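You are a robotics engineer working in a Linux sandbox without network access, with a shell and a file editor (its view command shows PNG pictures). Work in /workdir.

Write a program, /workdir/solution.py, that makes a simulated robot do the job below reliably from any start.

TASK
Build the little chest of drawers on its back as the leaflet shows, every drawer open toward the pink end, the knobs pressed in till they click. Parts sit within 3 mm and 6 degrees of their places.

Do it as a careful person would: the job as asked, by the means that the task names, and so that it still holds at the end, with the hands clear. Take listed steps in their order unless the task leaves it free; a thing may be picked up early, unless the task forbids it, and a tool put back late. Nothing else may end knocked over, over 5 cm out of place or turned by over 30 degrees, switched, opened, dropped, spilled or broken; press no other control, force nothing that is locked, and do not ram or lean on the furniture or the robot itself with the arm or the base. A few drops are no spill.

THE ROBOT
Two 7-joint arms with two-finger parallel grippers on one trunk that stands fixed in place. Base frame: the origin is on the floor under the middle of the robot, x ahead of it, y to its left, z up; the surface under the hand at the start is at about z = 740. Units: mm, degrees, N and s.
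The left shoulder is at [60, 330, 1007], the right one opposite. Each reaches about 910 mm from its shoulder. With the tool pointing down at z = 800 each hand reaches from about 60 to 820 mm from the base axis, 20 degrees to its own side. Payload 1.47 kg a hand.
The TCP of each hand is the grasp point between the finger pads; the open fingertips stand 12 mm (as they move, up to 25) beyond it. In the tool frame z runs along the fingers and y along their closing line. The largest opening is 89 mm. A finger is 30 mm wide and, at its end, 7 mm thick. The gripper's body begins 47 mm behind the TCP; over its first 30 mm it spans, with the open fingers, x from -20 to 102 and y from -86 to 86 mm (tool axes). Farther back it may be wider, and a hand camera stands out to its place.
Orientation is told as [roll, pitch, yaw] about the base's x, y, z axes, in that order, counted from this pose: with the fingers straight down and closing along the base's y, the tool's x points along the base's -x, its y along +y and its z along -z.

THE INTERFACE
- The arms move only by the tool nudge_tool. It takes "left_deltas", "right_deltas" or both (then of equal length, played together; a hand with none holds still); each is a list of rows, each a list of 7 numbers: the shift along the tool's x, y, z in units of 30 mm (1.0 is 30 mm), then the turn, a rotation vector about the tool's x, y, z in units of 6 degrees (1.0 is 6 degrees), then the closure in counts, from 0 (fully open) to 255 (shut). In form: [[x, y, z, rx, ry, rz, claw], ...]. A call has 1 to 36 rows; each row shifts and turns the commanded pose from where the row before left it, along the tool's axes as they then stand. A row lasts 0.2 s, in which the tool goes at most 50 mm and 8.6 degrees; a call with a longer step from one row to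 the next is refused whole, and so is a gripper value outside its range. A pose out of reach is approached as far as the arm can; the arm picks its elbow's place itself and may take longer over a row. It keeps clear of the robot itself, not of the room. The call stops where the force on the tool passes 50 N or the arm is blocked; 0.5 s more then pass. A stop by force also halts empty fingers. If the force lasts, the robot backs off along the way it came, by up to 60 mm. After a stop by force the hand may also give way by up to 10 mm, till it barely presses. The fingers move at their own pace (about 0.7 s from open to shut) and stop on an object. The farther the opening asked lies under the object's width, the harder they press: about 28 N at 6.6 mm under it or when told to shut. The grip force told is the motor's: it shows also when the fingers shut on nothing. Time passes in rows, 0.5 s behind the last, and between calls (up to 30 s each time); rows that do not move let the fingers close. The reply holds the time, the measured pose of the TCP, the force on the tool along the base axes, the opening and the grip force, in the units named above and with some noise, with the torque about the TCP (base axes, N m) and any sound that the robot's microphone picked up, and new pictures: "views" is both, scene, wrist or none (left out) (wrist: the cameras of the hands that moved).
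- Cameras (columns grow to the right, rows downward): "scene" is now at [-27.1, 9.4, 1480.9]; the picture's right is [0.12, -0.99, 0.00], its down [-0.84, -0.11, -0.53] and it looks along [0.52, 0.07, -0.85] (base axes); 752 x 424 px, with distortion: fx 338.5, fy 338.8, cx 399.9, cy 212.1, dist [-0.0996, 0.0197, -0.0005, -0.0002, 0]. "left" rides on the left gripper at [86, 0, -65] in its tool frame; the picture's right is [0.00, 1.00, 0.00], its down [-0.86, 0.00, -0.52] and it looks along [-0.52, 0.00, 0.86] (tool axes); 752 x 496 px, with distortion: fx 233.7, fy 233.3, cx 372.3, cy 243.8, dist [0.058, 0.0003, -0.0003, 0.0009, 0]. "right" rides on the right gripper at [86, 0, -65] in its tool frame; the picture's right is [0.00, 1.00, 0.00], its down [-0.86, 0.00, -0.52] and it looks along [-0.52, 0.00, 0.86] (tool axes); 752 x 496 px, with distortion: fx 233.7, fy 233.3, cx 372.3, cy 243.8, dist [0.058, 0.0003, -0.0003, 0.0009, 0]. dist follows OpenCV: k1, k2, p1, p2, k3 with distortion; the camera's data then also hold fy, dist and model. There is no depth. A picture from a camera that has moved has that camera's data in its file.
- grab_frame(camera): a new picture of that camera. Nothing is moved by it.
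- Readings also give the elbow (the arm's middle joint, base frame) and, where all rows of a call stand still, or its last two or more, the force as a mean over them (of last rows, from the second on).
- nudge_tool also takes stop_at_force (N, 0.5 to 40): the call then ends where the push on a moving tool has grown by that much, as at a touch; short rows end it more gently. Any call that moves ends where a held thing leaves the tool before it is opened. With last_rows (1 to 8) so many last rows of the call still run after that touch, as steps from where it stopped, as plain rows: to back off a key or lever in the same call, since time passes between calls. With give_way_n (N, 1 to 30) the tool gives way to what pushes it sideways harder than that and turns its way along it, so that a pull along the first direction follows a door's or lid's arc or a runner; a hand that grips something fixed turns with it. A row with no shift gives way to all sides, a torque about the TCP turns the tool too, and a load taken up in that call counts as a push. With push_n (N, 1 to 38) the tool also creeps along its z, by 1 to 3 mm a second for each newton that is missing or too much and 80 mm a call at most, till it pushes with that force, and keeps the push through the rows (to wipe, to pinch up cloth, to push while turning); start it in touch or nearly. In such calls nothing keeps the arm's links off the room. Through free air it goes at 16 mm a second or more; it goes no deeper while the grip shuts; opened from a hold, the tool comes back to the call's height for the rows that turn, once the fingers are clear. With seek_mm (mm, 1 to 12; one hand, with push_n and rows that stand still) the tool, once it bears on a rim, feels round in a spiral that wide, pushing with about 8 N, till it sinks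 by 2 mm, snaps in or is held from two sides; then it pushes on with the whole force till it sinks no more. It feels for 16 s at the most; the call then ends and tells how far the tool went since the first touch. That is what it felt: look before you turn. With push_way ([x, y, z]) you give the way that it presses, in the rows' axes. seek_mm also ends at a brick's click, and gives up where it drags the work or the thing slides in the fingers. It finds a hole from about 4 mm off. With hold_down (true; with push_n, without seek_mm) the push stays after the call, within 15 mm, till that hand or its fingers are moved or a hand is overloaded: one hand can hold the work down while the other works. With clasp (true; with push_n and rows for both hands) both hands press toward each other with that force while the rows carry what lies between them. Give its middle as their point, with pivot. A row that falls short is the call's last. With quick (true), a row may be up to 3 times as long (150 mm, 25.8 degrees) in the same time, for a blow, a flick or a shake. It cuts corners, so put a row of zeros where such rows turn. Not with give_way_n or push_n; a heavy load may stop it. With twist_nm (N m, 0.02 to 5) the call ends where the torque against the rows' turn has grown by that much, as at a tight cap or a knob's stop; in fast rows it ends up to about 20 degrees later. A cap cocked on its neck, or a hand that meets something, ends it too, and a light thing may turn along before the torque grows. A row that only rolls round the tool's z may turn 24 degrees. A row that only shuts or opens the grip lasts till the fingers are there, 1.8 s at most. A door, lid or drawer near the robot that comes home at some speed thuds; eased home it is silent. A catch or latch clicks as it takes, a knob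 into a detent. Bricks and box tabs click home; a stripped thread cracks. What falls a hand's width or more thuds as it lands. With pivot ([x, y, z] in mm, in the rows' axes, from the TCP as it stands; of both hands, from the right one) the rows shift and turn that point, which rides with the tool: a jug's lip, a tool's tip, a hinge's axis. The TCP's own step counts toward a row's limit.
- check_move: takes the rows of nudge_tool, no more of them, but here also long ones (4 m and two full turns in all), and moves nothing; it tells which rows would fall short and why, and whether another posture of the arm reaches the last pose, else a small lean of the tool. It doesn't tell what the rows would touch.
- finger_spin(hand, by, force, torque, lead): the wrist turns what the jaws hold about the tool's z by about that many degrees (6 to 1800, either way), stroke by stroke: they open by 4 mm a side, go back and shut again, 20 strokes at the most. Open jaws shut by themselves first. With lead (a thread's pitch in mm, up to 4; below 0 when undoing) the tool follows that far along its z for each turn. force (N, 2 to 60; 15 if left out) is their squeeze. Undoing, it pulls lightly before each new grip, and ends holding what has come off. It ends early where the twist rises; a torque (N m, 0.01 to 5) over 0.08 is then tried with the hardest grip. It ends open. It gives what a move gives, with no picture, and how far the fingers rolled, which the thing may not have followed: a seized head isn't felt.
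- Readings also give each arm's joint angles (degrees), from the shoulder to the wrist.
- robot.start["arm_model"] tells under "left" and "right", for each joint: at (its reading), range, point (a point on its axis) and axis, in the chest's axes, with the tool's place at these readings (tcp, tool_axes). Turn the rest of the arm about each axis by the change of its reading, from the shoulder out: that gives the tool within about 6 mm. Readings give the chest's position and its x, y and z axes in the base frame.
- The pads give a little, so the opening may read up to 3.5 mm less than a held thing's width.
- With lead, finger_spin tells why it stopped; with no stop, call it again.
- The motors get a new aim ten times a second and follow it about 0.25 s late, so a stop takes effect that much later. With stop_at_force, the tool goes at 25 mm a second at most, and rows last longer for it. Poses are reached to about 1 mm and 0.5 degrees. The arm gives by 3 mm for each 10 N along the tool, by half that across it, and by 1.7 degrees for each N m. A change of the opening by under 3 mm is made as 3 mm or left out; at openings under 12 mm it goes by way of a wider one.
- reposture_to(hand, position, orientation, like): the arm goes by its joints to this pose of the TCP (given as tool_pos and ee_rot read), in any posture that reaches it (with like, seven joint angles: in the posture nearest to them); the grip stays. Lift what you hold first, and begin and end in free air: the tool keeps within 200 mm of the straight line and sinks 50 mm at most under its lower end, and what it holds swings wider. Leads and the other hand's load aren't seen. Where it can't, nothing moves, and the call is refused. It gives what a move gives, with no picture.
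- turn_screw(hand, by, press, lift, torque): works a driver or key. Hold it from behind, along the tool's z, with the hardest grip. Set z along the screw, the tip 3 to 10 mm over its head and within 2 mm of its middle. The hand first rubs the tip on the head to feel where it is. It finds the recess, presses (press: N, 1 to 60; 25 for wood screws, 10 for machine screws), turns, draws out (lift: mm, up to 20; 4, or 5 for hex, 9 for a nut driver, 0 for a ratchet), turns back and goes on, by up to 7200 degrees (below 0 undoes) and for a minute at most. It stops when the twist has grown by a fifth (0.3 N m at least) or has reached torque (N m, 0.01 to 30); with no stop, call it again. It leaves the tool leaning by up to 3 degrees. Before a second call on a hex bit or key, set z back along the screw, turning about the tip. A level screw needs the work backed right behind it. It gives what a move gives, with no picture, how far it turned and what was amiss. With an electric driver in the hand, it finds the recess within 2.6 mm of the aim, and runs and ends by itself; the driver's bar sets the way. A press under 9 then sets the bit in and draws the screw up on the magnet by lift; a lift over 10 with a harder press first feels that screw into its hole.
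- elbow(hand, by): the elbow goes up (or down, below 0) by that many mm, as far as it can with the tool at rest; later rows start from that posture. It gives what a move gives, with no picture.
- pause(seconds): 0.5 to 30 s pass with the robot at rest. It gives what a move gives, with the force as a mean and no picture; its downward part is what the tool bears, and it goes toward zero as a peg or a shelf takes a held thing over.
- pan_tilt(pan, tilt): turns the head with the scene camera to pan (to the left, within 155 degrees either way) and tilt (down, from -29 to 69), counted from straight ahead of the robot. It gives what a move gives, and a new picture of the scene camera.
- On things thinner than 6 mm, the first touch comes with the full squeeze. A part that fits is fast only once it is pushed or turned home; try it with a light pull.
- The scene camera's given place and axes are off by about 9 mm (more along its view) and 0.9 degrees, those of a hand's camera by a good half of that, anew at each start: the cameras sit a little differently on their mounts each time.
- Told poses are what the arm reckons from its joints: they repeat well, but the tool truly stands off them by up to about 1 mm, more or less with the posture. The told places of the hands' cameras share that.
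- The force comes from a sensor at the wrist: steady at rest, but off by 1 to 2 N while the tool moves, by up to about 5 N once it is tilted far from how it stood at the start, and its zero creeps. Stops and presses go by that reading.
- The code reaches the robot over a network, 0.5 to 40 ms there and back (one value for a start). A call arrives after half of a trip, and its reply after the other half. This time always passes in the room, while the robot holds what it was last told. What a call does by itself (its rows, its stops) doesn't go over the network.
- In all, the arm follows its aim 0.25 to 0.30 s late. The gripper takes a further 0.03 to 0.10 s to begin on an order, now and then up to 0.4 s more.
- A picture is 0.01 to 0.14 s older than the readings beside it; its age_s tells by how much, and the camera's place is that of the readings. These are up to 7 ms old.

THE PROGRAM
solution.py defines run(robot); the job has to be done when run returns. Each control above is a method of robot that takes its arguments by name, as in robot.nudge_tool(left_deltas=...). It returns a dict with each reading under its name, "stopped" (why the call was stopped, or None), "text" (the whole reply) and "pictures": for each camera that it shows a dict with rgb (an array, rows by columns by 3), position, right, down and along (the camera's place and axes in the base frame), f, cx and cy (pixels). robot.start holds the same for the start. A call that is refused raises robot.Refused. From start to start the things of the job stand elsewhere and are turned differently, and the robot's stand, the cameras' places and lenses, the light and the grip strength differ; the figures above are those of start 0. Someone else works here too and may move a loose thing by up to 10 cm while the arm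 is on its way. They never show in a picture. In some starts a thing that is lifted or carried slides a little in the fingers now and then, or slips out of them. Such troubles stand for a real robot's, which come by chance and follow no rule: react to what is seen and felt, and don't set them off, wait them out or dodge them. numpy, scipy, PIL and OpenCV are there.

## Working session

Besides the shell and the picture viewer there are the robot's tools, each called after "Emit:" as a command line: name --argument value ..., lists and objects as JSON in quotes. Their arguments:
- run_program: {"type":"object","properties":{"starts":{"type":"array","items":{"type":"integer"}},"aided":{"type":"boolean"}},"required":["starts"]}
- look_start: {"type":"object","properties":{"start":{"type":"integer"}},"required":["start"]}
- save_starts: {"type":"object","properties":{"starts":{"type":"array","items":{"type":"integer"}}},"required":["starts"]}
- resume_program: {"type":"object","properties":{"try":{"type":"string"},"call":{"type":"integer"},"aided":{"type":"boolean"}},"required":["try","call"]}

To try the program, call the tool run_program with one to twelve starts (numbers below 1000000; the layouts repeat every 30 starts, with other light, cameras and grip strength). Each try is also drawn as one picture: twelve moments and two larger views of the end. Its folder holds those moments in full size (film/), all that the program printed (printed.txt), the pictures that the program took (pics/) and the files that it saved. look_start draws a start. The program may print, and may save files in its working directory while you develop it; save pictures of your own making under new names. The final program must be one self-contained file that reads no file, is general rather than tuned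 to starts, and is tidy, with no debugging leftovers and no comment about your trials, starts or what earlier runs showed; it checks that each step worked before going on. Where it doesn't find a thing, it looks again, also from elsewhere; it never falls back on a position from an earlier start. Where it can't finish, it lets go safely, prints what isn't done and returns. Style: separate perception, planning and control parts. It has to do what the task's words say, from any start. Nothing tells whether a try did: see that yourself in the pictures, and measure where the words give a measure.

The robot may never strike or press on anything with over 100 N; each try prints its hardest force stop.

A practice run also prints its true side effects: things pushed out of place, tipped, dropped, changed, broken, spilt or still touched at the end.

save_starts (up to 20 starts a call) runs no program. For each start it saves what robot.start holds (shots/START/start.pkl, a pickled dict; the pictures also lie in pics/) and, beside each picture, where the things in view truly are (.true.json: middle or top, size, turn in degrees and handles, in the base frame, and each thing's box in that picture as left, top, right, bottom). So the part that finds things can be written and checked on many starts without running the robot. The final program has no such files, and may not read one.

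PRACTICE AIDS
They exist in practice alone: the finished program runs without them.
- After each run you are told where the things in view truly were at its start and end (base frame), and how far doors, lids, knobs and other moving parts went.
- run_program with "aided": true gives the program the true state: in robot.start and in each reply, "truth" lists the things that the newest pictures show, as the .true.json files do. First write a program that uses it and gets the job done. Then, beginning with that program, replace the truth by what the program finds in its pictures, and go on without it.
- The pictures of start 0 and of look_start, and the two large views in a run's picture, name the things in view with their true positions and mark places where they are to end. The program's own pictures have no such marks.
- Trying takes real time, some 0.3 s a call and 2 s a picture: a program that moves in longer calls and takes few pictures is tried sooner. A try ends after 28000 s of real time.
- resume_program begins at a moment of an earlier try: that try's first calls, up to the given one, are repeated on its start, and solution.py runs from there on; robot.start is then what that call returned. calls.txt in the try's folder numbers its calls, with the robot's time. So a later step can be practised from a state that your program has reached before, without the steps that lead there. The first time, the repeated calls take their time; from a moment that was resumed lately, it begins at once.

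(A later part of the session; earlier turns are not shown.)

```bash
cd /workdir && cat src/60_move_planning.py
```

```text
# ======================================================================================
# Planning: grips, the places in the chest, and which hand takes what where
# ======================================================================================

HOVER = 60.0     # a hand arrives this far before a grip


class Grip:
    """The tool's pose in a part's axes, the width between the pads, and the opening to go in with.

    `short` is how far over its seat the part has to be let go; None if the grip only serves to move it about.
    If it `bears`, the fingertips press on what the part lies on, or they would ride over its thin edges."""

    def __init__(self, tool, width, opening, cost=0.0, short=None, bears=False):
        self.tool, self.width, self.opening, self.cost, self.short, self.bears = tool, width, opening, cost, short, bears


def pinch(point, yaw, width, depth, lean=0.0):
    """The tool's pose when the fingertips reach that deep past a point."""
    return tool_down(*point, yaw) @ turn(y=lean) @ shift(z=depth - fingertip(width))


def centred(held, meant):
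    """A part's pose in the tool's axes once the pads have shut on it: they square it and push it to their middle."""
    slip = held @ inverse(meant)
    squared = turn(y=rotation_vector(slip)[1]) @ meant
    return shift(*(apply(slip, (0, 0, 15)) - apply(squared @ inverse(meant), (0, 0, 15))) * (1, 0, 1)) @ squared


def sleeve_grips():
    for quarter, along, yaw in itertools.product((0, 90, 180, 270), (0, -28, 28), (0, 180)):
        point = along, 60.0 if quarter % 180 else 65.6, DEPTH
        yield Grip(turn(z=quarter) @ pinch(point, yaw, 4.9, 24), 4.9, 26, abs(along) / 20, 0)


def divider_grips(places):
    """From above by its faces, at the given places or else near an end."""
    for along, yaw in itertools.product((*places, -39, 39), (0, 180)):
        yield Grip(pinch((along, 0, DEPTH), yaw, 3, 17), 3, 22, 0 if along in places else 0.9, 0)


def drawer_grips():
    """From above by its sides; or by its bottom and the rim of its open side, where the sides are not free."""
    for yaw, aside, opening in itertools.product((90, -90), (0, -9, 9), (70, 62)):
        yield Grip(pinch((0, aside, DEPTH), yaw, 54, 15), 54, opening, abs(aside) / 9 + (70 - opening) / 8, 17)
    for yaw, aside in itertools.product((0, 180), (-16, 16)):
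        yield Grip(pinch((aside, 0, DEPTH), yaw, 38, 15), 38, 48, 5, 17)


def box_grips(shape):
    """Grips from every side across a part's hull: near an end, which leaves the other hand room, or in the middle."""
    for axes in QUARTER_TURNS:
        length, width, height = 2 * np.abs(axes.T) @ shape.half

        def tool(along, depth):
            return pose(shape.middle, axes) @ shift(along, 0, depth - height / 2 - fingertip(width))

        if width < 65:
            for side in (1, -1) if height > 15 else (1, 0, -1):
                yield Grip(tool(side * min(length / 2 - 13, 40), min(15, height + 7)), width, max(width + 12, 22), 1)
            for along in (0, -18, 18, -36, 36) if height < 15 else ():
                yield Grip(tool(along, height), width, width + 6, 3 + (along / 12) ** 2, bears=True)


def knob_grips():
    """For a knob that lies with its x axis up, or stands on its head. The first two let a level hand build it in."""
    def low_pinch(rest, yaw, width, middle, lean, inset):
        reach = (rest[2, 3] - TABLE - 1 - inset * math.sin(math.radians(abs(lean)))) / math.cos(math.radians(lean))
        corner = shift(np.sign(lean) * (15 - inset), 0, reach - fingertip(width))
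        return pose(axes=rest[:3, :3].T) @ tool_down(middle, 0, 0, yaw) @ turn(y=lean) @ corner

    (lying, _), (standing, _) = RESTS["knob"]
    for opening, cost in ((28, 0), (21, 1.5)):
        yield Grip(low_pinch(lying, 0, 14, 0, -7, 23.5), 14, opening, cost, 0)
    for yaw, side in itertools.product((0, 90, 180, 270), (1, -1)):
        width, middle = (22, 6.5) if yaw % 180 else (14, 0)
        for lean, inset in ((2, 15), (12, 4), (28, 5), (42, 4.5)):
            cost = 1 + lean / 20 + (width - 14) / 3
            yield Grip(low_pinch(lying, yaw, width, middle, side * lean, inset), width, width + 8, cost)
        yield Grip(low_pinch(standing, yaw, 14, 0, side * 42, 4.5), 14, 24, 4)


GRIPS = {"sleeve": list(sleeve_grips()), "long divider": list(divider_grips((0,))),
         "cross divider": list(divider_grips((-21, 21))), "drawer": list(drawer_grips()), "knob": list(knob_grips())}
FITTING = {kind: [grip for grip in grips if grip.short is not None] for kind, grips in GRIPS.items()}
for _kind in ("sleeve", "drawer", *DIVIDERS):
    GRIPS[_kind] += box_grips(SHAPES[_kind])


@functools.lru_cache(maxsize=None)
def go_together(first, second):
    """Whether one hand can come for a part with the second grip, and the other then leave it from the first."""
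    if first.tool[:3, 2] @ second.tool[:3, 2] > 0.5:
        return False
    giver, taker = hand_shape(round(first.opening)), hand_shape(round(second.opening))
    between = [inverse(backed(first.tool, a)) @ backed(second.tool, b) for a, b in ((0, 0), (0, 30), (30, 0))]
    return all(giver.boxes.distance(apply(frame, taker.skin)).min() > 9 for frame in between)


def rests_for_relay(thing):
    """How a part can be left on the table, over its origin. A knob that stands on its head is left to topple."""
    if thing.kind == "knob" and thing.pose[2, 2] < -0.8:
        return [shift(z=TABLE + 12) @ turn(x, y) @ turn(x=180) for x, y in ((65, 0), (-65, 0), (0, 65), (0, -65))]
    return [] if thing.kind in DIVIDERS else [RESTS[thing.kind][0][0]]


def touches(thing):
    """Ways to set the fingertips on top of a part, as grips."""
    opening, middle = (0 if thing.kind == "knob" else 16), thing.pose[:3, 3] if thing.kind == "knob" else thing.middle
    for yaw in range(0, 360, 45):
        tool = tool_down(*middle, yaw) @ shift(z=-fingertip(opening))
        tips = apply(tool, [(x, y, fingertip(opening)) for x in range(-15, 16, 5) for y in (-opening / 2 - 3, opening / 2 + 3)])
        hull = thing.shape.hull.moved(thing.pose)
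        drop = min(200 * hull.reach(tip + 100 * UP, (tip - 100 * UP)[None])[0] for tip in tips)
        if drop < math.inf:
            yield Grip(inverse(thing.pose) @ raised(tool, 100 - drop), opening, opening)


class Move:
    """What a hand does with a thing and a grip; `action` is one of these:

    "build in" at the `place` of the chest, "set down" at the `spot`, "drag" along the table to the `spot`,
    or "hand over" at the `spot` in the air, where the other hand takes it with the `second` grip."""

    def __init__(self, action, cost, thing, hand, grip, place=None, spot=None, second=None):
        self.action, self.cost, self.thing, self.hand, self.grip = action, cost, thing, hand, grip
        self.place, self.spot, self.second = place, spot, second
        self.watched = False     # whether the other hand's camera has the part in view


class MovePlanner:
    """Chooses the next move."""

    def __init__(self, world, motion):
        self.world, self.motion = world, motion
        self._stances = {}

    def _stance_cost(self, hand, first, last, opening):
        """The cost of the arm's posture for going from one pose to the other; poses within a few mm share it."""
        key = hand.side, tuple(np.round(np.r_[first[:3], last[:3]] / (0.05, 0.05, 0.05, 5)).ravel())
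        if key not in self._stances:
            self._stances[key] = self.motion.stance(hand, [first, last], opening)[1]
        return self._stances[key]

    def _takes(self, thing, frame, grips, hands=None, daring=False):
        """The cost of each hand and grip that can take the thing from that pose, or leave it there.

        The clutter is known only roughly, and errs on the large side: if `daring`, fingers may feel their way into it."""
        costs = {}
        for grip in grips:
            tool = frame @ grip.tool
            if tool[2, 2] > -0.5:
                continue
            tools, cost = [backed(tool, 3.5 * grip.bears), backed(tool, 25)], grip.cost + 6 * thing.missed.count(grip)
            room = self.motion.room_for_hand(tools, grip.opening, [thing])
            if daring and room <= 1:
                cost += 10 - max(room, -20) / 2 + 6 * len(thing.missed)
                room = self.motion.room_for_hand(tools, grip.opening, [thing], clutter=False)
            for hand in (hands or self.motion.hands) if room > 1 else ():
                more = self._stance_cost(hand, backed(tool, HOVER), tool, grip.opening) + (max(7 - room, 0) / 3) ** 2
                if more < math.inf:
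                    costs[hand, grip] = cost + more
        return costs

    def _build_cost(self, thing, hand, grip, place):
        tool = raised(self.world.seat(place) @ grip.tool, grip.short)
        skip = [thing] + (self.world.chest if thing.kind != "knob" else [])
        room = self.motion.room_for_hand([tool], grip.width + 8, skip)
        if room < 2:
            return math.inf
        return self._stance_cost(hand, raised(tool, ENTRY[thing.kind] + 40), tool, grip.width) + (max(4 - room, 0) / 1.5) ** 2

    def _knob_outlook(self, thing, places):
        """For each free hole: the least cost of the holes that are left once it has its knob."""
        holes = sorted({tuple(place[:2, 3]) for place in places})
        grip, ways = FITTING["knob"][0], {hole: [] for hole in holes}
        knobs = {hole: thing.shape.skin + self.world.seat(shift(*hole, places[0][2, 3]))[:3, 3] for hole in holes}
        for place in places:
            cost = min(self._build_cost(thing, hand, grip, place) for hand in self.motion.hands)
            fingers = hand_shape(grip.width + 8).boxes.moved(self.world.seat(place) @ grip.tool)
            barred_by = {hole for hole in holes if fingers.distance(knobs[hole]).min() < 4}
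            ways[tuple(place[:2, 3])].append((min(cost, 50), barred_by))

        @functools.lru_cache(maxsize=None)
        def rest(filled):
            return min((min([cost for cost, barred_by in ways[hole] if not barred_by & filled] + [50])
                        + rest(filled | {hole}) for hole in holes if hole not in filled), default=0)

        return {hole: rest(frozenset([hole])) for hole in holes}

    def _builder(self, thing):
        """A function that gives the cost and the best place for building the part in with a hand and a grip."""
        places = self.world.places_for(thing)
        outlook = self._knob_outlook(thing, places) if thing.kind == "knob" else {}
        least = min(outlook.values(), default=0)

        @functools.lru_cache(maxsize=None)
        def best(hand, grip):
            options = [(self._build_cost(thing, hand, grip, place) + outlook.get(tuple(place[:2, 3]), 0) - least, place)
                       for place in (places if grip.short is not None else ())]
            return min(options, key=lambda option: option[0], default=(math.inf, None))

        return best

    def _spots(self, thing):
        """Points of clear table that both hands reach, the best first."""
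        points = Grid(25.0).at(TABLE + 5).reshape(-1, 3)
        radius = np.linalg.norm(thing.shape.half[:2])
        points = points[self.world.on_table(points, radius + 60)]
        room = self.world.distance(points, self.world.solids([thing], coarse=True)) - radius
        reach = np.max([np.linalg.norm((points - hand.arm.shoulder)[:, :2], axis=1) for hand in self.motion.hands], 0)
        merit = np.minimum(room, 60) - np.maximum(reach - 600, 0) / 3 - 1000 * (room < 12)
        for _ in range(8):
            point = points[merit.argmax()]
            if merit.max() > -500:
                yield point * (1, 1, 0)
            merit[np.linalg.norm(points - point, axis=1) < 55] = -1000

    def _relay(self, thing, builder, takes):
        """The best move to a spot of the table from which the thing can be built in; None if there is none."""
        takes = sorted(takes.items(), key=lambda take: take[1])[:6]
        fitting = [grip for grip in FITTING[thing.kind] if grip.cost < 1]
        rests, best = rests_for_relay(thing), None
        for rank, point in enumerate(self._spots(thing) if takes and rests else ()):
            for rest, yaw in itertools.product(rests, range(0, 360, 45)):
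                spot = flat_pose(*point, yaw) @ rest
                onward = 0 if len(rests) > 1 else min((cost + builder(*key)[0] for key, cost in
                                                       self._takes(thing, spot, fitting).items()), default=math.inf)
                for (hand, grip), cost in takes:
                    cost += 5 + onward + rank / 2
                    if cost < (best.cost if best else math.inf):
                        cost += self._takes(thing, spot, [grip], [hand]).get((hand, grip), math.inf)
                        if cost < (best.cost if best else math.inf):
                            best = Move("set down", cost, thing, hand, grip, spot=spot)
            if best and best.cost < takes[0][1] + 9 + 2 * rank:
                break
        return best

    def _meeting(self, thing, giver, first, second):
        """The cost and the pose in the air at which a part can pass from one grip to the other."""
        taker, ways = self.motion.other(giver), (first.tool[:3, 2], second.tool[:3, 2])
        across = unit(ways[0] - ways[1])
        down = unit(ways[0] + ways[1]) if ways[0] @ ways[1] > -0.9 else -first.tool[:3, 0]
        toward = unit(taker.arm.shoulder - giver.arm.shoulder)
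        axes = np.array([toward, -UP, np.cross(toward, -UP)]).T @ np.array([across, down, np.cross(across, down)])
        best = math.inf, None
        for pitch, yaw, depth, y, height in itertools.product((0, -35, 30, -70), (0, 30, -30), (130, 190), (0, 100, -100), (130, 200)):
            frame = flat_pose(self.world.extent[0] + depth, y, TABLE + height, yaw) @ turn(y=pitch) @ pose(axes=axes)
            frame, cost = frame @ pose(-thing.shape.middle), height / 200
            for hand, grip in ((giver, first), (taker, second)):
                tool = frame @ grip.tool
                if cost < best[0]:
                    cost += self._stance_cost(hand, backed(tool, HOVER), tool, grip.opening)
                    cost += math.inf if self.motion.room_for_hand([tool], grip.opening, [thing]) < 25 else 0
            if cost < best[0] and self.motion.room_for(thing.shape, frame, [thing]) > 25:
                best = cost, frame
            if best[0] < 2.5:
                break
        return best

    def _handover(self, thing, builder, takes):
        """The best move that passes the thing to the other hand, to be built in or passed back; None if there is none."""
        def passes(giver, first, grips):
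            return [(builder(self.motion.other(giver), second)[0] + second.cost, second)
                    for second in grips if go_together(first, second)]

        options, fitting = [], [grip for grip in FITTING[thing.kind] if grip.cost < 1]
        for (hand, grip), cost in sorted(takes.items(), key=lambda take: take[1])[:6] if thing.kind != "knob" else ():
            for more, second in passes(hand, grip, GRIPS[thing.kind]):
                back = min((rest for rest, _ in passes(self.motion.other(hand), second, fitting)), default=math.inf)
                options.append((cost + 7 + min(more, back + second.cost + 7), hand, grip, second))
        best = None
        for cost, hand, grip, second in sorted(options, key=lambda option: option[0])[:12]:
            if cost + 2 < (best.cost if best else math.inf):
                more, spot = self._meeting(thing, hand, grip, second)
                if cost + more < (best.cost if best else math.inf):
                    best = Move("hand over", cost + more, thing, hand, grip, spot=spot, second=second)
        return best

    def _drag(self, thing):
        """The best move that slides the thing along the table to where it can be gripped; None if there is none."""
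        motion, resting, options = self.motion, levelled(thing.pose, thing.shape, anyhow=True), []
        least = min(motion.room_for(thing.shape, raised(thing.pose, 1), [thing]), 3) - 1
        for yaw in range(0, 360, 30):
            for length in range(10, 161, 10):
                way = turn(z=yaw) @ shift(x=length) @ turn(z=-yaw)
                if motion.room_for(thing.shape, raised(way @ thing.pose, 1), [thing]) < least or not \
                        self.world.on_table(apply(way, thing.skin), 25).all():
                    break
                room = motion.room_for(thing.shape, raised(way @ resting, 1), [thing])
                options += [(length / 40 + max(28 - room, 0) / 3, way)] if room > 5 else []
        moves = []
        for cost, way in sorted(options, key=lambda option: option[0])[:30]:
            cost += 6 + min(self._takes(thing, way @ resting, GRIPS[thing.kind]).values(), default=math.inf)
            for grip in touches(thing) if cost < math.inf else ():
                tools = [thing.pose @ grip.tool, way @ thing.pose @ grip.tool]
                room = motion.room_for_hand([raised(tool, 1) for tool in tools], grip.opening, [thing])
                for hand in motion.hands if room > 1 else ():
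                    more = self._stance_cost(hand, raised(tools[0], HOVER), tools[1], grip.opening) + max(8 - room, 0) / 2
                    moves.append(Move("drag", cost + more, thing, hand, grip, spot=way @ thing.pose))
            if any(move.cost < 12 for move in moves):
                break
        return self._cheapest(moves)

    def _make_room(self, thing):
        """The best move that takes a loose part next to the thing out of the way; None if there is none."""
        moves = []
        for other in self.world.loose("drawer", "knob"):
            distance = other.shape.hull.moved(other.pose).distance(thing.skin).min()
            if other is not thing and not other.lost and distance < 30:
                move = self._relay(other, self._builder(other), self._takes(other, other.pose, GRIPS[other.kind]))
                other.lost = True
                afterwards = min(self._takes(thing, thing.pose, GRIPS[thing.kind]).values(), default=math.inf)
                other.lost = False
                if move:
                    move.cost += min(afterwards, 15) + distance / 10 + 3 * other.troubles
                    moves.append(move)
        return self._cheapest(moves)

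    @staticmethod
    def _cheapest(moves):
        return min((move for move in moves if move and move.cost < math.inf), key=lambda move: move.cost, default=None)

    def next_move(self, things):
        """The best move for one of these parts: straight into the chest if one can go there. None if there is none."""
        self._stances = {key: cost for key, cost in self._stances.items() if cost < math.inf}
        builders, moves = {}, []
        for thing in things:
            builder = builders[str(thing)] = builders.get(str(thing)) or self._builder(thing)
            for (hand, grip), cost in self._takes(thing, thing.pose, FITTING[thing.kind], daring=True).items():
                more, place = builder(hand, grip)
                moves.append(Move("build in", cost + more, thing, hand, grip, place=place))
        for thing in things:
            best = self._cheapest(moves)
            if best is None or best.cost > (9 if best.place is not None else 20):
                takes = self._takes(thing, thing.pose, GRIPS[thing.kind], daring=True)
                ways = [way(thing, builders[str(thing)], takes) for way in (self._relay, self._handover)]
                if not any(ways) or min(takes.values()) > (16 if thing.kind == "knob" else 10):
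                    ways.append(self._drag(thing) or self._make_room(thing))
                moves += ways
        return self._cheapest(moves)

    def onward(self, thing, hand, grip):
        """The best move for a part that is in the hand; None if there is none."""
        builder = self._builder(thing)
        cost, place = builder(hand, grip)
        if cost < math.inf:
            return Move("build in", cost, thing, hand, grip, place=place)
        return self._cheapest(way(thing, builder, {(hand, grip): 0}) for way in (self._relay, self._handover))

    def putting_away(self, thing, hand, grip):
        """A move that leaves a held part on clear table, about as it is held; None if there is none."""
        upright = pose(axes=tool_down(0, 0, 0, 0)[:3, :3] @ grip.tool[:3, :3].T)
        for point, yaw in itertools.product(self._spots(thing), range(0, 360, 45)):
            spot = flat_pose(*point, yaw) @ upright @ pose(-thing.shape.middle)
            lowest = min(apply(spot, thing.shape.skin)[:, 2].min(),
                         apply(spot @ grip.tool, hand_shape(round(grip.opening)).skin)[:, 2].min())
            if self._takes(thing, raised(spot, TABLE - lowest), [grip], [hand]):
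                return Move("set down", 0, thing, hand, grip, spot=raised(spot, TABLE - lowest))
        return None
```

```bash
cd /workdir && cat src/70_control.py src/80_job.py
```

```text
# ======================================================================================
# Control: the robot and its hands
# ======================================================================================


class Failed(Exception):
    """A step did not work out; the message says how."""


class Refused(Failed):
    """The robot refused a call, and nothing moved."""


class Rig:
    """The robot, with its latest readings and the sounds that it has heard."""

    def __init__(self, robot):
        self.robot, self.readings = robot, dict(robot.start)
        self.head, self.sounds = Camera(), []
        self.hands = [Hand(self, "left"), Hand(self, "right")]

    def call(self, control, **arguments):
        try:
            reply = getattr(self.robot, control)(**arguments)
        except self.robot.Refused as refusal:
            raise Refused(f"{control} was refused: {refusal}") from refusal
        self.readings.update(reply)
        self.sounds += re.findall(r"^heard: (.*)", reply.get("text", ""), re.MULTILINE)
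        for hand in self.hands:
            if hand.load is not None:
                hand.load.pose = hand.tool @ hand.grip
        return reply

    @property
    def clicked(self):
        return any("snap" in sound or "click" in sound for sound in self.sounds)

    def screens(self, but=None):
        """Boxes round the arms and hands, which hide what lies behind them."""
        boxes = Boxes()
        for hand in self.hands:
            if hand is not but:
                balls = hand.arm.body(hand.joints)[1][0]
                boxes += Boxes([pose(b) for b in balls], np.tile(ARM_BALLS[:, 4:], 3))
                boxes += hand_shape(round(hand.opening)).boxes.moved(hand.tool).grown(10)
        return boxes

    def first_pictures(self):
        pictures = self.robot.start["pictures"]
        return [Picture(pictures["scene"], self.head, screens=self.screens())] + [
            hand.picture(pictures[hand.side]) for hand in self.hands]

    def overview(self, pan=None, tilt=None):
        """A picture of the scene camera, after turning the head if that is asked."""
        reply = self.call("grab_frame", camera="scene") if pan is None else self.call("pan_tilt", pan=pan, tilt=tilt)
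        return Picture(reply["pictures"]["scene"], self.head, screens=self.screens())


class Hand:
    """One arm with its gripper and camera. `aim` is the commanded pose, `grip` the load's pose in the tool's axes."""

    def __init__(self, rig, side):
        self.rig, self.side = rig, side
        chest = pose(rig.readings["chest position"], np.array(rig.readings["chest axes"]).T)
        self.arm = Arm(rig.readings["arm_model"][side], chest)
        self.camera = Camera()
        self.aim = self.tool
        self.claw = 0.0
        self.load = self.grip = None

    def _reading(self, name):
        return np.array(self.rig.readings[f"{self.side}_{name}"], float)

    @property
    def tool(self):
        axes = Rotation.from_euler("xyz", self._reading("ee_rot"), degrees=True).as_matrix()
        return pose(self._reading("tool_pos"), axes @ HAND_DOWN)

    @property
    def joints(self):
        return self._reading("joint angles")

    @property
    def opening(self):
        return float(self._reading("opening"))

    @property
    def force(self):
        return self._reading("force")

    @property
    def cargo(self):
        return None if self.load is None else (self.load, self.grip)

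    def height_over(self, frame):
        return self.tool[2, 3] - frame[2, 3]

    def _play(self, rows, **options):
        rows = [[float(v) for v in row] + [float(self.claw)] for row in rows]
        reply = self.rig.call("nudge_tool", **{f"{self.side}_deltas": rows}, **options)
        if reply["stopped"]:
            self.aim = self.tool
        return reply

    def move(self, *targets, step=25.0, rest=0, **options):
        """Goes straight from pose to pose. Gives the reason if it was stopped on the way."""
        rows, frames = [], [self.aim]
        for target in targets:
            start = frames[-1]
            way, swing = target[:3, 3] - start[:3, 3], rotation_vector(inverse(start) @ target)
            count = max(1, math.ceil(np.linalg.norm(way) / step), math.ceil(np.linalg.norm(swing) / 6))
            for k in range(1, count + 1):
                rows.append([*(way @ frames[-1][:3, :3] / count / 30), *(swing / count / 6)])
                frames.append(pose(start[:3, 3] + way * k / count, start[:3, :3] @ rotation(swing * k / count)))
        rows += [[0] * 6] * rest
        for first in range(0, len(rows), 36):
            stopped = self._play(rows[first:first + 36], **options)["stopped"]
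            if stopped:
                self.aim = self._aim_after_stop(stopped, frames)
                return stopped
        self.aim = frames[-1]
        return None

    def go(self, target, **options):
        """A move through free air."""
        stopped = self.move(target, **options)
        if stopped:
            raise Failed(f"the {self.side} hand was stopped: {stopped}")

    def corrected(self, target):
        """The aim that turns the tool as the target is turned, given how it now stands off its aim."""
        return rigid(pose(target[:3, 3], (target @ inverse(self.tool) @ self.aim)[:3, :3]))

    def hold(self, thing, grip):
        self.load, self.grip, thing.pose = thing, rigid(grip), self.tool @ rigid(grip)

    def _aim_after_stop(self, reason, frames):
        tool = self.tool
        if "row's line" not in reason:
            return tool
        options = []
        for start, end in zip(frames, frames[1:]):
            way = end[:3, 3] - start[:3, 3]
            share = np.clip((tool[:3, 3] - start[:3, 3]) @ way / max(way @ way, 1e-9), 0, 1)
            options.append(pose(start[:3, 3] + share * way, end[:3, :3]))
        return min(options, key=lambda frame: gap(frame, tool)[0])

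    def press(self, force, rows=3, along=np.zeros(3), **options):
        """Creeps down until it pushes with that force, and keeps the push while it slides along."""
        count = math.ceil(np.linalg.norm(along) / 5)
        slide = [[*(along @ self.aim[:3, :3] / count / 30), 0, 0, 0] for _ in range(count)]
        self._play([[0] * 6] * rows + slide, push_n=force, push_way=[float(v) for v in -self.aim[2, :3]], **options)
        self.aim = self.tool if options or slide else raised(self.aim, self.height_over(self.aim))

    def set_opening(self, opening):
        self.claw = float(np.clip(255 * (1 - opening / WIDEST), 0, 255))
        self._play([[0] * 6])

    def reposture(self, joints, target=None):
        target = self.arm.body(joints)[0][0] if target is None else target
        angles = Rotation.from_matrix(target[:3, :3] @ HAND_DOWN).as_euler("xyz", degrees=True)
        reply = self.rig.call("reposture_to", hand=self.side, position=[float(v) for v in target[:3, 3]],
                              orientation=[float(v) for v in angles], like=[float(v) for v in joints])
        self.aim = self.tool if reply["stopped"] else target
        return reply["stopped"]

    def picture(self, data):
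        own = (finger_boxes(self.opening) + PALM).grown(1.0).moved(self.tool)
        return Picture(data, self.camera, self.tool, own + self.rig.screens(but=self))

    def look(self):
        """A picture of the hand's camera, taken with the arm at rest."""
        pictures = self._play([[0] * 6], views="wrist")["pictures"]
        return self.picture(pictures.get(self.side) or self.rig.call("grab_frame", camera=self.side)["pictures"][self.side])

# ======================================================================================
# Control: getting about and looking
# ======================================================================================


class Scout:
    """Takes the hands from place to place and gathers the pictures that keep the world up to date."""

    def __init__(self, rig, world, motion):
        self.rig, self.world, self.motion, self.tracker = rig, world, motion, Tracker(world)

    def _drive(self, hand, joints, tool=None):
        for attempt in range(3):
            route = self.motion.route(hand, joints, attempt)
            if route is None:
                break
            try:
                for stop in route:
                    stopped = hand.reposture(stop, tool if stop is route[-1] else None)
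                    if stopped:
                        raise Failed(f"the {hand.side} arm was stopped on its way: {stopped}")
                return
            except Refused:
                continue
        raise Failed(f"the {hand.side} arm has no free way")

    def park(self, hand):
        if np.abs(hand.joints - self.motion.parking[hand])[3:].max() > 10 or gap(
                hand.tool, hand.arm.body(self.motion.parking[hand])[0][0])[0] > 20:
            self._drive(hand, self.motion.parking[hand])

    def travel(self, hand, tool, then=(), alone=True):
        """Brings the tool to a pose, in a posture that leads straight on to the further poses."""
        joints, _ = self.motion.stance(hand, [tool, *then], hand.opening, hand.cargo)
        if joints is None:
            raise Failed(f"the {hand.side} hand can't get there")
        if alone:
            self.park(self.motion.other(hand))
        self._drive(hand, joints, tool)

    def view(self, hand, point, yaw, height, slant=0.3):
        """A list with a picture of that point; it is empty if the hand can't get there."""
        tool = self.motion.lookout(hand, point, yaw, height, slant)
        if tool is None:
            return []
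        self.travel(hand, tool)
        if hand.load is None and hand.opening < WIDEST - 3:
            hand.set_opening(WIDEST)
        return [hand.look()]

    def close_views(self, point, yaws, height, slant=0.3):
        """Pictures by the nearer empty hand; the yaws are counted from looking back toward its shoulder."""
        hand = min(self.rig.hands, key=lambda h: (h.load is not None, np.linalg.norm(h.arm.shoulder - point)))
        away = point - hand.arm.shoulder
        ahead = math.degrees(math.atan2(away[1], away[0])) + 180
        return [picture for yaw in yaws for picture in self.view(hand, point, ahead + yaw, height, slant)]

    def watch(self, hand, board):
        """Brings the hand to where it sees the board in the other hand from the side. Tells whether it got there."""
        joints = self.motion.side_view(hand, board)
        if joints is None or self.motion.route(hand, joints) is None:
            return False
        hand.set_opening(WIDEST)
        self._drive(hand, joints)
        return True

    def overview(self):
        for hand in self.rig.hands:
            self.park(hand)
        return self.rig.overview(5, 54)

    def _measure_room(self, pictures, margin):
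        self.world.extent, fixtures = measure_room(pictures)
        if self.world.extent is None:
            raise Failed("the table was not seen")
        self.world.fixtures = fixtures.grown(margin)

    def survey(self):
        """Finds the room and the parts, and calibrates the cameras on the drawers."""
        world, tracker, (left, right) = self.world, self.tracker, self.rig.hands
        self._measure_room(self.rig.first_pictures(), 25)
        for hand in self.rig.hands:
            waiting = tool_down(290, hand.arm.shoulder[1] * 0.97, TABLE + 350, math.copysign(90, hand.arm.shoulder[1]))
            joints = self.motion.stance(hand, [waiting])[0]
            self.motion.parking[hand] = hand.joints if joints is None else joints
        scene = self.overview()
        frame_parts, drawers = world.find("back") + world.find("sleeve"), world.find("drawer")
        coloured = [t for t in drawers if t.colour != "white"]
        for thing in frame_parts + coloured:
            tracker.glimpse(thing, [scene])

        def middle(things):
            table = np.array([np.mean(world.extent[:2]), 0, TABLE])
            return np.mean([t.middle for t in things if not t.lost] or [table], 0)

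        back, sleeve, group = middle(frame_parts[:1]), middle(frame_parts[1:]), middle(coloured)
        rack = (rack_spots([scene], world, world.solids().grown(5)) or [sleeve])[0]
        rounds = {left: [((sleeve + rack) / 2, 100, 230), (group + (0, 40, 0), 45, 170), (group + (0, 40, 0), 180, 210),
                         (group + (0, 40, 0), -90, 160), (back, -90, 220)],
                  right: [(group, -90, 170), (group + (200, 0, 0), -40, 220), (group + (60, 0, 0), 180, 210),
                          (group, 90, 160), ((back + group) / 2 + (150, 0, 0), 130, 220)]}
        pictures = [p for hand, views in rounds.items() for view in views for p in self.view(hand, *view)]
        for thing in coloured:
            tracker.glimpse(thing, pictures)
        calibrate_on_holes(pictures + [scene], [t for t in coloured if not t.lost])
        self._measure_room(pictures, 0)
        for thing in coloured + frame_parts + [t for t in drawers if t not in coloured]:
            if thing.lost or not tracker.follow(thing, pictures):
                thing.lost = True
                tracker.seek(thing, pictures, [UPRIGHT])
        calibrate_on_holes(pictures + [scene], [t for t in drawers if not t.lost])
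        tracker.seek_in_rack(world.loose(*DIVIDERS), pictures)
        for thing in world.find("knob"):
            tracker.seek(thing, pictures, RESTS["knob"][:1])
        world.clutter = Clutter(pictures, world)

    def survey_knobs(self):
        """Looks closely at the knobs and at what lies round them."""
        knobs, pictures = [t for t in self.world.loose("knob") if not t.lost], []
        for yaw in (60, -60):
            looked = []
            for knob in sorted(knobs, key=lambda t: t.middle[1] * yaw):
                if all(np.linalg.norm(knob.middle - point) > 90 for point in looked):
                    looked.append(np.mean([t.middle for t in knobs if np.linalg.norm(t.middle - knob.middle) < 120], 0))
                    pictures += self.close_views(looked[-1], [yaw], 100)
        for knob in knobs:
            knob.lost = not self.tracker.follow(knob, pictures)
        self.world.clutter.add(pictures, self.world)

    def _stations(self, thing):
        """Where to look for a lost thing: where it was last, where the head sees its like, and all over the table."""
        if thing.pose[2, 3] > 0:
            yield thing.middle
        for _, frame in self.tracker.candidates(thing, [self.overview()], tries=2)[:2]:
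            yield apply(frame, thing.shape.middle)
        x0, _, y0, y1 = self.world.extent
        for y, x in itertools.product(np.linspace(y1 - 130, max(y0, -500) + 100, 4), (x0 + 130, x0 + 380)):
            yield np.array([x, y, TABLE])

    def _found_in(self, thing, pictures, near, reach):
        if thing.place is not None:
            return self.tracker.seek(thing, pictures)
        if thing.kind in DIVIDERS and self.tracker.seek_in_rack([thing], pictures) and thing.pose[2, 2] > 0.99:
            near = thing.middle
        return self.tracker.seek_anyhow(thing, pictures, near, reach)

    def look_for(self, thing):
        """Finds a lost thing, and makes sure of it from closer by."""
        for point in self._stations(thing):
            pictures = self.close_views(point, (60, -60, 170), 220, 0.6)
            if len(pictures) > 1 and self._found_in(thing, pictures, point, 190):
                closer = self.close_views(thing.middle, (-100, 80), thing.skin[:, 2].max() - TABLE + 110, 0.5)
                if self._found_in(thing, closer + pictures[:2], thing.middle, 30):
                    for other in self.world.loose(*ENTRY) + [self.world.base]:
                        if other is not thing and not other.lost and np.linalg.norm(other.middle - thing.middle) < 170:
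                            self.tracker.follow(other, closer + pictures)
                    return
            thing.lost = True
        thing.troubles += 2
        raise Failed(f"the {thing} was not found")
```

```bash
cd /workdir && cat src/85_fitter.py src/90_job.py
```

```text
# ======================================================================================
# Control: taking parts and building them in
# ======================================================================================


def spiral(count, pitch):
    """Offsets on the table's plane that start at zero and spread out evenly."""
    return [turn(z=137.5 * k)[:3, 0] * pitch * math.sqrt(max(k - 1, 0)) for k in range(count)]


class Fitter:
    """Carries out a move, and checks each step of it."""

    def __init__(self, scout):
        self.scout, self.rig, self.world, self.tracker = scout, scout.rig, scout.world, scout.tracker

    def _find_again(self, thing, picture):
        """Refines the pose of the thing about to be taken; a move planned for another pose is given up."""
        before = thing.pose
        if not self.tracker.follow(thing, [picture]):
            thing.lost = True
            raise Failed(f"the {thing} is not where it was")
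        distance, angle = gap(before, thing.pose)
        if distance > 8 or angle > 20:
            raise Failed(f"the {thing} lies otherwise than thought")

    @staticmethod
    def _shut_on(hand, thing, grip):
        hand.set_opening(grip.width - 7)
        if abs(hand.opening - grip.width + 1) > 3.5 or hand.opening < 0.8:
            raise Failed(f"the fingers shut to {hand.opening:.1f} mm on the {thing}")
        hand.hold(thing, centred(inverse(hand.tool) @ thing.pose, inverse(grip.tool)))

    def take(self, move):
        thing, hand, grip = move.thing, move.hand, move.grip
        self.scout.travel(hand, backed(thing.pose @ grip.tool, HOVER), [thing.pose @ grip.tool])
        hand.set_opening(grip.opening)
        self._find_again(thing, hand.look())
        clear = min(fingertip(grip.width) + 8 - apply(inverse(grip.tool), thing.shape.skin)[:, 2].min(), HOVER - 5)
        hand.go(backed(thing.pose @ grip.tool, clear), step=12)
        picture = hand.look()
        if thing.kind != "knob" or sample(picture.open_pixels(Boxes()), picture.project(thing.skin)).mean() > 0.8:
            self._find_again(thing, picture)
        tool = thing.pose @ grip.tool
        hand.go(backed(tool, clear - 3))
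        try:
            if hand.move(tool, step=3, stop_at_force=4) and (inverse(tool) @ hand.tool)[2, 3] < -2:
                raise Failed(f"the fingers met something on their way round the {thing}")
            if grip.bears:
                hand.go(backed(tool, -4), step=2)
            self._shut_on(hand, thing, grip)
        except Failed:
            thing.missed.append(grip)
            thing.lost = True
            hand.set_opening(grip.opening)
            hand.move(backed(hand.aim, clear), step=8)
            raise
        hand.go(raised(hand.aim, 25), step=5)
        hand.go(raised(hand.aim, 90))
        self._check_hold(move)

    @staticmethod
    def _holds(move):
        return move.hand.opening > max(move.grip.width - 5, 0.8)

    def _check_hold(self, move):
        if not self._holds(move):
            move.hand.load, move.thing.lost = None, True
            raise Failed(f"the {move.thing} slipped out")

    def _measure_hold(self, move):
        """Sees how the part sits between the pads. Gives the pictures, the holding hand's first."""
        hand = move.hand
        pictures = [hand.look()] + ([self.scout.motion.other(hand).look()] if move.watched else [])
        self._check_hold(move)
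        hand.hold(move.thing, inverse(pictures[0].tool) @ self.tracker.held_pose(move.thing, pictures, hand.opening))
        return pictures

    @staticmethod
    def _let_go(hand, grip):
        hand.set_opening(grip.width + 9)
        hand.load = None

    def set_down(self, move):
        thing, hand = move.thing, move.hand
        tool = move.spot @ move.grip.tool
        self.scout.travel(hand, raised(tool, HOVER), [tool])
        self._measure_hold(move)
        tool = move.spot @ inverse(hand.grip)
        hand.go(raised(tool, HOVER - 5))
        hand.move(raised(tool, 6), step=5, stop_at_force=5)
        hand.move(raised(tool, -2), step=1.5, stop_at_force=3)
        self._check_hold(move)
        self._let_go(hand, move.grip)
        thing.pose = move.spot
        hand.go(backed(hand.aim, 25), step=8)
        hand.go(raised(hand.aim, HOVER))
        thing.lost = thing.skin[:, 2].min() > TABLE + 1 or not self.tracker.follow(thing, [hand.look()])
        thing.troubles += 1

    def drag(self, move):
        """Sets the fingertips on the part and draws it along. It is then looked for anew."""
        thing, hand = move.thing, move.hand
        tool, way = thing.pose @ move.grip.tool, move.spot @ inverse(thing.pose)
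        self.scout.travel(hand, raised(tool, HOVER), [way @ tool])
        hand.set_opening(move.grip.opening)
        hand.go(raised(tool, 15), step=10)
        hand.move(raised(tool, -4), step=1.5, stop_at_force=2)
        hand.press(6, along=way[:3, 3])
        hand.go(raised(hand.aim, HOVER), step=15)
        thing.pose, thing.lost, thing.missed = move.spot, True, []
        thing.troubles += 1

    def hand_over(self, move):
        """Passes the part to the other hand; the move is then that hand's."""
        thing, giver, taker, second = move.thing, move.hand, self.scout.motion.other(move.hand), move.second
        self.scout.travel(giver, move.spot @ move.grip.tool, [backed(move.spot @ move.grip.tool, HOVER)])
        self._measure_hold(move)
        tool = thing.pose @ second.tool
        taker.set_opening(second.opening + 4)
        self.scout.travel(taker, backed(tool, HOVER), [tool], alone=False)
        move.watched = move.grip.width < 10
        self._measure_hold(move)
        tool = thing.pose @ second.tool
        try:
            taker.go(backed(tool, 30), step=10)
            if taker.move(tool, step=4, stop_at_force=4) and (inverse(tool) @ taker.tool)[2, 3] < -3:
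                raise Failed(f"the {taker.side} hand met something on its way round the {thing}")
            self._shut_on(taker, thing, second)
        except Failed:
            taker.set_opening(second.opening + 4)
            taker.move(backed(taker.aim, HOVER), step=10)
            raise
        self._let_go(giver, move.grip)
        move.hand, move.grip = taker, second
        giver.go(backed(giver.aim, HOVER), step=10)
        move.watched = second.width < 10
        self._measure_hold(move)

    def _follow_chest(self, pictures):
        if not self.tracker.follow_chest(pictures):
            self.world.base.lost = True
            raise Failed("the chest is not where it was")

    def _aim_at_seat(self, move):
        """Measures the held part and the chest in the same pictures. Gives the tool's pose with the part in its seat."""
        pictures = self._measure_hold(move)
        self._follow_chest(pictures)
        return self.tracker.opening_for(move.thing, move.place, pictures[0]) @ inverse(move.hand.grip)

    def _line_up(self, move, tool, dodge):
        """Brings the part to just over the chest, in line with its seat. Gives the tool's pose with the part seated."""
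        hand, entry = move.hand, ENTRY[move.thing.kind]
        hand.go(raised(tool, entry + 5), step=10, rest=1)
        tool = pose(dodge) @ hand.corrected(self._aim_at_seat(move))
        hand.go(raised(tool, entry + 2), rest=1)
        return tool

    def _lower(self, move, tool):
        """Lowers a part that has entered the chest, easing it past what it catches on. Tells whether it is far enough in.

        A drawer goes only so far that it slides home when it is let go."""
        hand, short = move.hand, move.grip.short
        for k, dodge in enumerate(spiral(4 if move.thing.kind in DIVIDERS else 10, 0.6)[1:]):
            aim = pose(dodge) @ tool
            if k:
                hand.go(raised(aim, hand.height_over(tool) + 3))
            if not hand.move(raised(aim, short + 4), step=3, stop_at_force=5):
                hand.move(raised(aim, short or -1.5), step=1.5, stop_at_force=6)
            self._check_hold(move)
            if hand.height_over(tool) < (0.55 * DEPTH if short else 2):
                return True
        return False

    def _slide_in(self, move, tool):
        """Lowers the part into its seat. Where it meets a rim, it is lifted and lined up anew, a little to one side."""
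        hand, entry, jams = move.hand, ENTRY[move.thing.kind], 0
        for dodge in spiral(16, 0.55):
            tool = self._line_up(move, tool, dodge)
            hand.move(raised(tool, entry - 4), step=1, stop_at_force=3)
            if hand.height_over(tool) < entry - 3:
                if self._lower(move, tool):
                    return
                jams += 1
            if jams > 3:
                break
        raise Failed(f"the {move.thing} does not go in")

    def _click_in(self, move, tool):
        """Feels the knob's peg into its hole and presses on it. Tells whether it clicked."""
        hand = move.hand
        for reach in (3, 4, 5, 7):
            tool = self._line_up(move, tool, (0, 0, 0))
            self.rig.sounds.clear()
            hand.move(raised(tool, -1), step=1, stop_at_force=3)
            hand.press(15, seek_mm=reach)
            inside = hand.height_over(tool) < 3.5
            if inside and not self.rig.clicked:
                hand.press(26, rows=8)
            if inside or self.rig.clicked:
                return self.rig.clicked
            hand.go(raised(hand.aim, 5))
        raise Failed("the knob does not find its hole")

    def press_home(self, thing):
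        """Presses on a built-in part with the shut fingertips. One that is then not at its height counts as lost."""
        knob = thing.kind == "knob"
        aside = (0, 0) if knob else FITTING[thing.kind][0].tool[:2, 3]
        top = apply(self.world.seat(thing.place), (*aside, thing.shape.skin[:, 2].max()))
        hand, tool = self.scout.motion.toucher(top)
        self.scout.travel(hand, raised(tool, HOVER), [tool])
        hand.set_opening(0)
        hand.go(raised(tool, 10 if knob else 35), step=10)
        hand.move(raised(tool, -1), step=2, stop_at_force=4)
        self.rig.sounds.clear()
        hand.press(37 if knob else 12, rows=12)
        hand.press(2, rows=6)
        height = hand.height_over(tool)
        hand.go(raised(hand.aim, HOVER))
        if abs(height) > 2.2 and not (knob and self.rig.clicked):
            thing.place, thing.lost, thing.pose = None, True, raised(thing.pose, max(height, 0))
            raise Failed(f"the {thing} is not home")

    def _check_seated(self, thing, pictures):
        height = self.tracker.height_over_seat(thing, pictures)
        if height is None and thing.kind in ("drawer", "knob"):
            thing.place, thing.lost = None, True
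            raise Failed(f"the {thing} is not in its place")
        if height is None or height > 2:
            self.press_home(thing)

    def build_in(self, move):
        thing, hand = move.thing, move.hand
        tool = self.world.seat(move.place) @ move.grip.tool
        self.scout.travel(hand, raised(tool, ENTRY[thing.kind] + 40), [raised(tool, move.grip.short)])
        self._check_hold(move)
        move.watched = thing.kind in DIVIDERS and self.scout.watch(self.scout.motion.other(hand), thing)
        tool = self._aim_at_seat(move)
        clicked = self._click_in(move, tool) if thing.kind == "knob" else self._slide_in(move, tool)
        self._check_hold(move)
        self._let_go(hand, move.grip)
        thing.place, thing.pose = move.place, self.world.seat(move.place)
        hand.go(raised(hand.aim, 25), step=8)
        hand.go(raised(hand.aim, 45))
        if not clicked:
            picture = hand.look()
            self.tracker.follow_chest([picture])
            self._check_seated(thing, [picture])
            if thing.kind == "knob":
                self.press_home(thing)

    def adopt(self, thing):
        """Counts a part that was found in a free place of the chest as built in, and presses it home."""
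        place = self.world.place_reached(thing)
        if place is not None:
            thing.place, thing.pose = place, self.world.seat(place)
            self.press_home(thing)

    def inspect(self, *kinds):
        """Looks at the chest from two sides, and presses home the parts of these kinds that stand proud."""
        pictures = self.scout.close_views(self.world.base.middle, (80, -80), 170, 0.45)
        self._follow_chest(pictures)
        for thing in self.world.chest:
            if thing.kind in kinds:
                self._check_seated(thing, pictures)

    def carry_out(self, move):
        if move.hand.load is None and move.action != "drag":
            self.take(move)
        {"build in": self.build_in, "set down": self.set_down, "hand over": self.hand_over, "drag": self.drag}[move.action](move)

    def withdraw(self, move):
        """After a failure: sees whether the part is still held, and raises the hands that are low."""
        if move.hand.load is not None:
            move.hand.set_opening(move.grip.width - 7)
            if not self._holds(move):
                move.hand.load, move.thing.lost = None, True
        for hand in self.rig.hands:
            height = TABLE + 150 - hand.tool[2, 3]
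            if height > 5:
                hand.move(raised(hand.aim, min(height, 20)), step=5)
                hand.move(raised(hand.aim, max(height - 20, 0)), step=15)

# ======================================================================================
# The job
# ======================================================================================

PATIENCE = 8     # so many steps may fail with one part before it is given up


class Job:
    """Builds the parts in, in the leaflet's order."""

    def __init__(self, robot):
        self.rig, self.world = Rig(robot), World()
        motion = MotionPlanner(self.world, self.rig.hands)
        self.planner, self.scout = MovePlanner(self.world, motion), Scout(self.rig, self.world, motion)
        self.fitter, self.move, self.concern = Fitter(self.scout), None, None

    @property
    def _held(self):
        return self.move.hand.load if self.move else None

    def _plan(self, things):
        """The next move. A part that has given trouble may be in the others' way, so it is tried first."""
        if self._held:
            return self.planner.onward(self._held, self.move.hand, self.move.grip) or \
                self.planner.putting_away(self._held, self.move.hand, self.move.grip)
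        known = [t for t in things if not t.lost]
        return self.planner.next_move([t for t in known if 0 < t.troubles < 3]) or self.planner.next_move(known)

    def _step(self, things):
        """One search or one move. `concern` is the thing that a failure counts against."""
        missing = [t for t in things if t.lost and (t.troubles < 3 or all(other.lost for other in things))]
        if self.world.base.lost:
            self.concern = self.world.base
            self.scout.look_for(self.concern)
        elif missing and not self._held:
            self.concern = missing[0]
            self.scout.look_for(self.concern)
            self.fitter.adopt(self.concern)
        else:
            self.concern = self._held or min((t for t in things if not t.lost), key=lambda t: t.troubles)
            move = self._plan(things)
            if move is None:
                self.concern.lost = not self._held
                raise Failed(f"no hand can bring the {self.concern} to its place")
            self.move, self.concern = move, move.thing
            self.fitter.carry_out(move)

    def _stage(self, kind):
        """Builds in all parts of one kind and inspects the chest. Tells whether that is done."""
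        kinds = ["knob"] if kind == "knob" else list(ENTRY)
        while self.world.base.troubles < PATIENCE and (not self._held or self._held.troubles < PATIENCE):
            earliest = next((parts for parts in map(self.world.loose, ENTRY) if parts), [])
            pending = earliest if earliest and list(ENTRY).index(earliest[0].kind) <= list(ENTRY).index(kind) else []
            things = [t for t in pending if t.troubles < PATIENCE]
            if pending and not things:
                return False
            try:
                if things or self.world.base.lost:
                    self._step(things)
                else:
                    self.concern = self.world.base
                    self.fitter.inspect(*kinds)
                    return True
            except Failed:
                self.concern.troubles += 1
                if self.move:
                    self.fitter.withdraw(self.move)
        return False

    def build(self):
        """Tells whether the chest is complete."""
        self.scout.survey()
        for kind in ENTRY:
            if kind == "knob":
                self.scout.survey_knobs()
            if not self._stage(kind):
                return False
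        return True

    def clear_away(self):
        """Sets down what is still held, and takes the hands away."""
        if self._held:
            move = self.planner.putting_away(self._held, self.move.hand, self.move.grip)
            if move:
                self.fitter.set_down(move)
        for hand in self.scout.motion.parking:
            self.scout.park(hand)


def run(robot):
    job, complete = Job(robot), False
    try:
        complete = job.build()
    except Failed as failure:
        print("Stopped:", failure)
    try:
        job.clear_away()
    except Failed as failure:
        print("The hands may not be clear:", failure)
    if complete:
        print("The chest is built.")
    else:
        print("Not built in:", ", ".join(str(t) for t in job.world.loose(*ENTRY)) or "nothing, but the last check failed")
```

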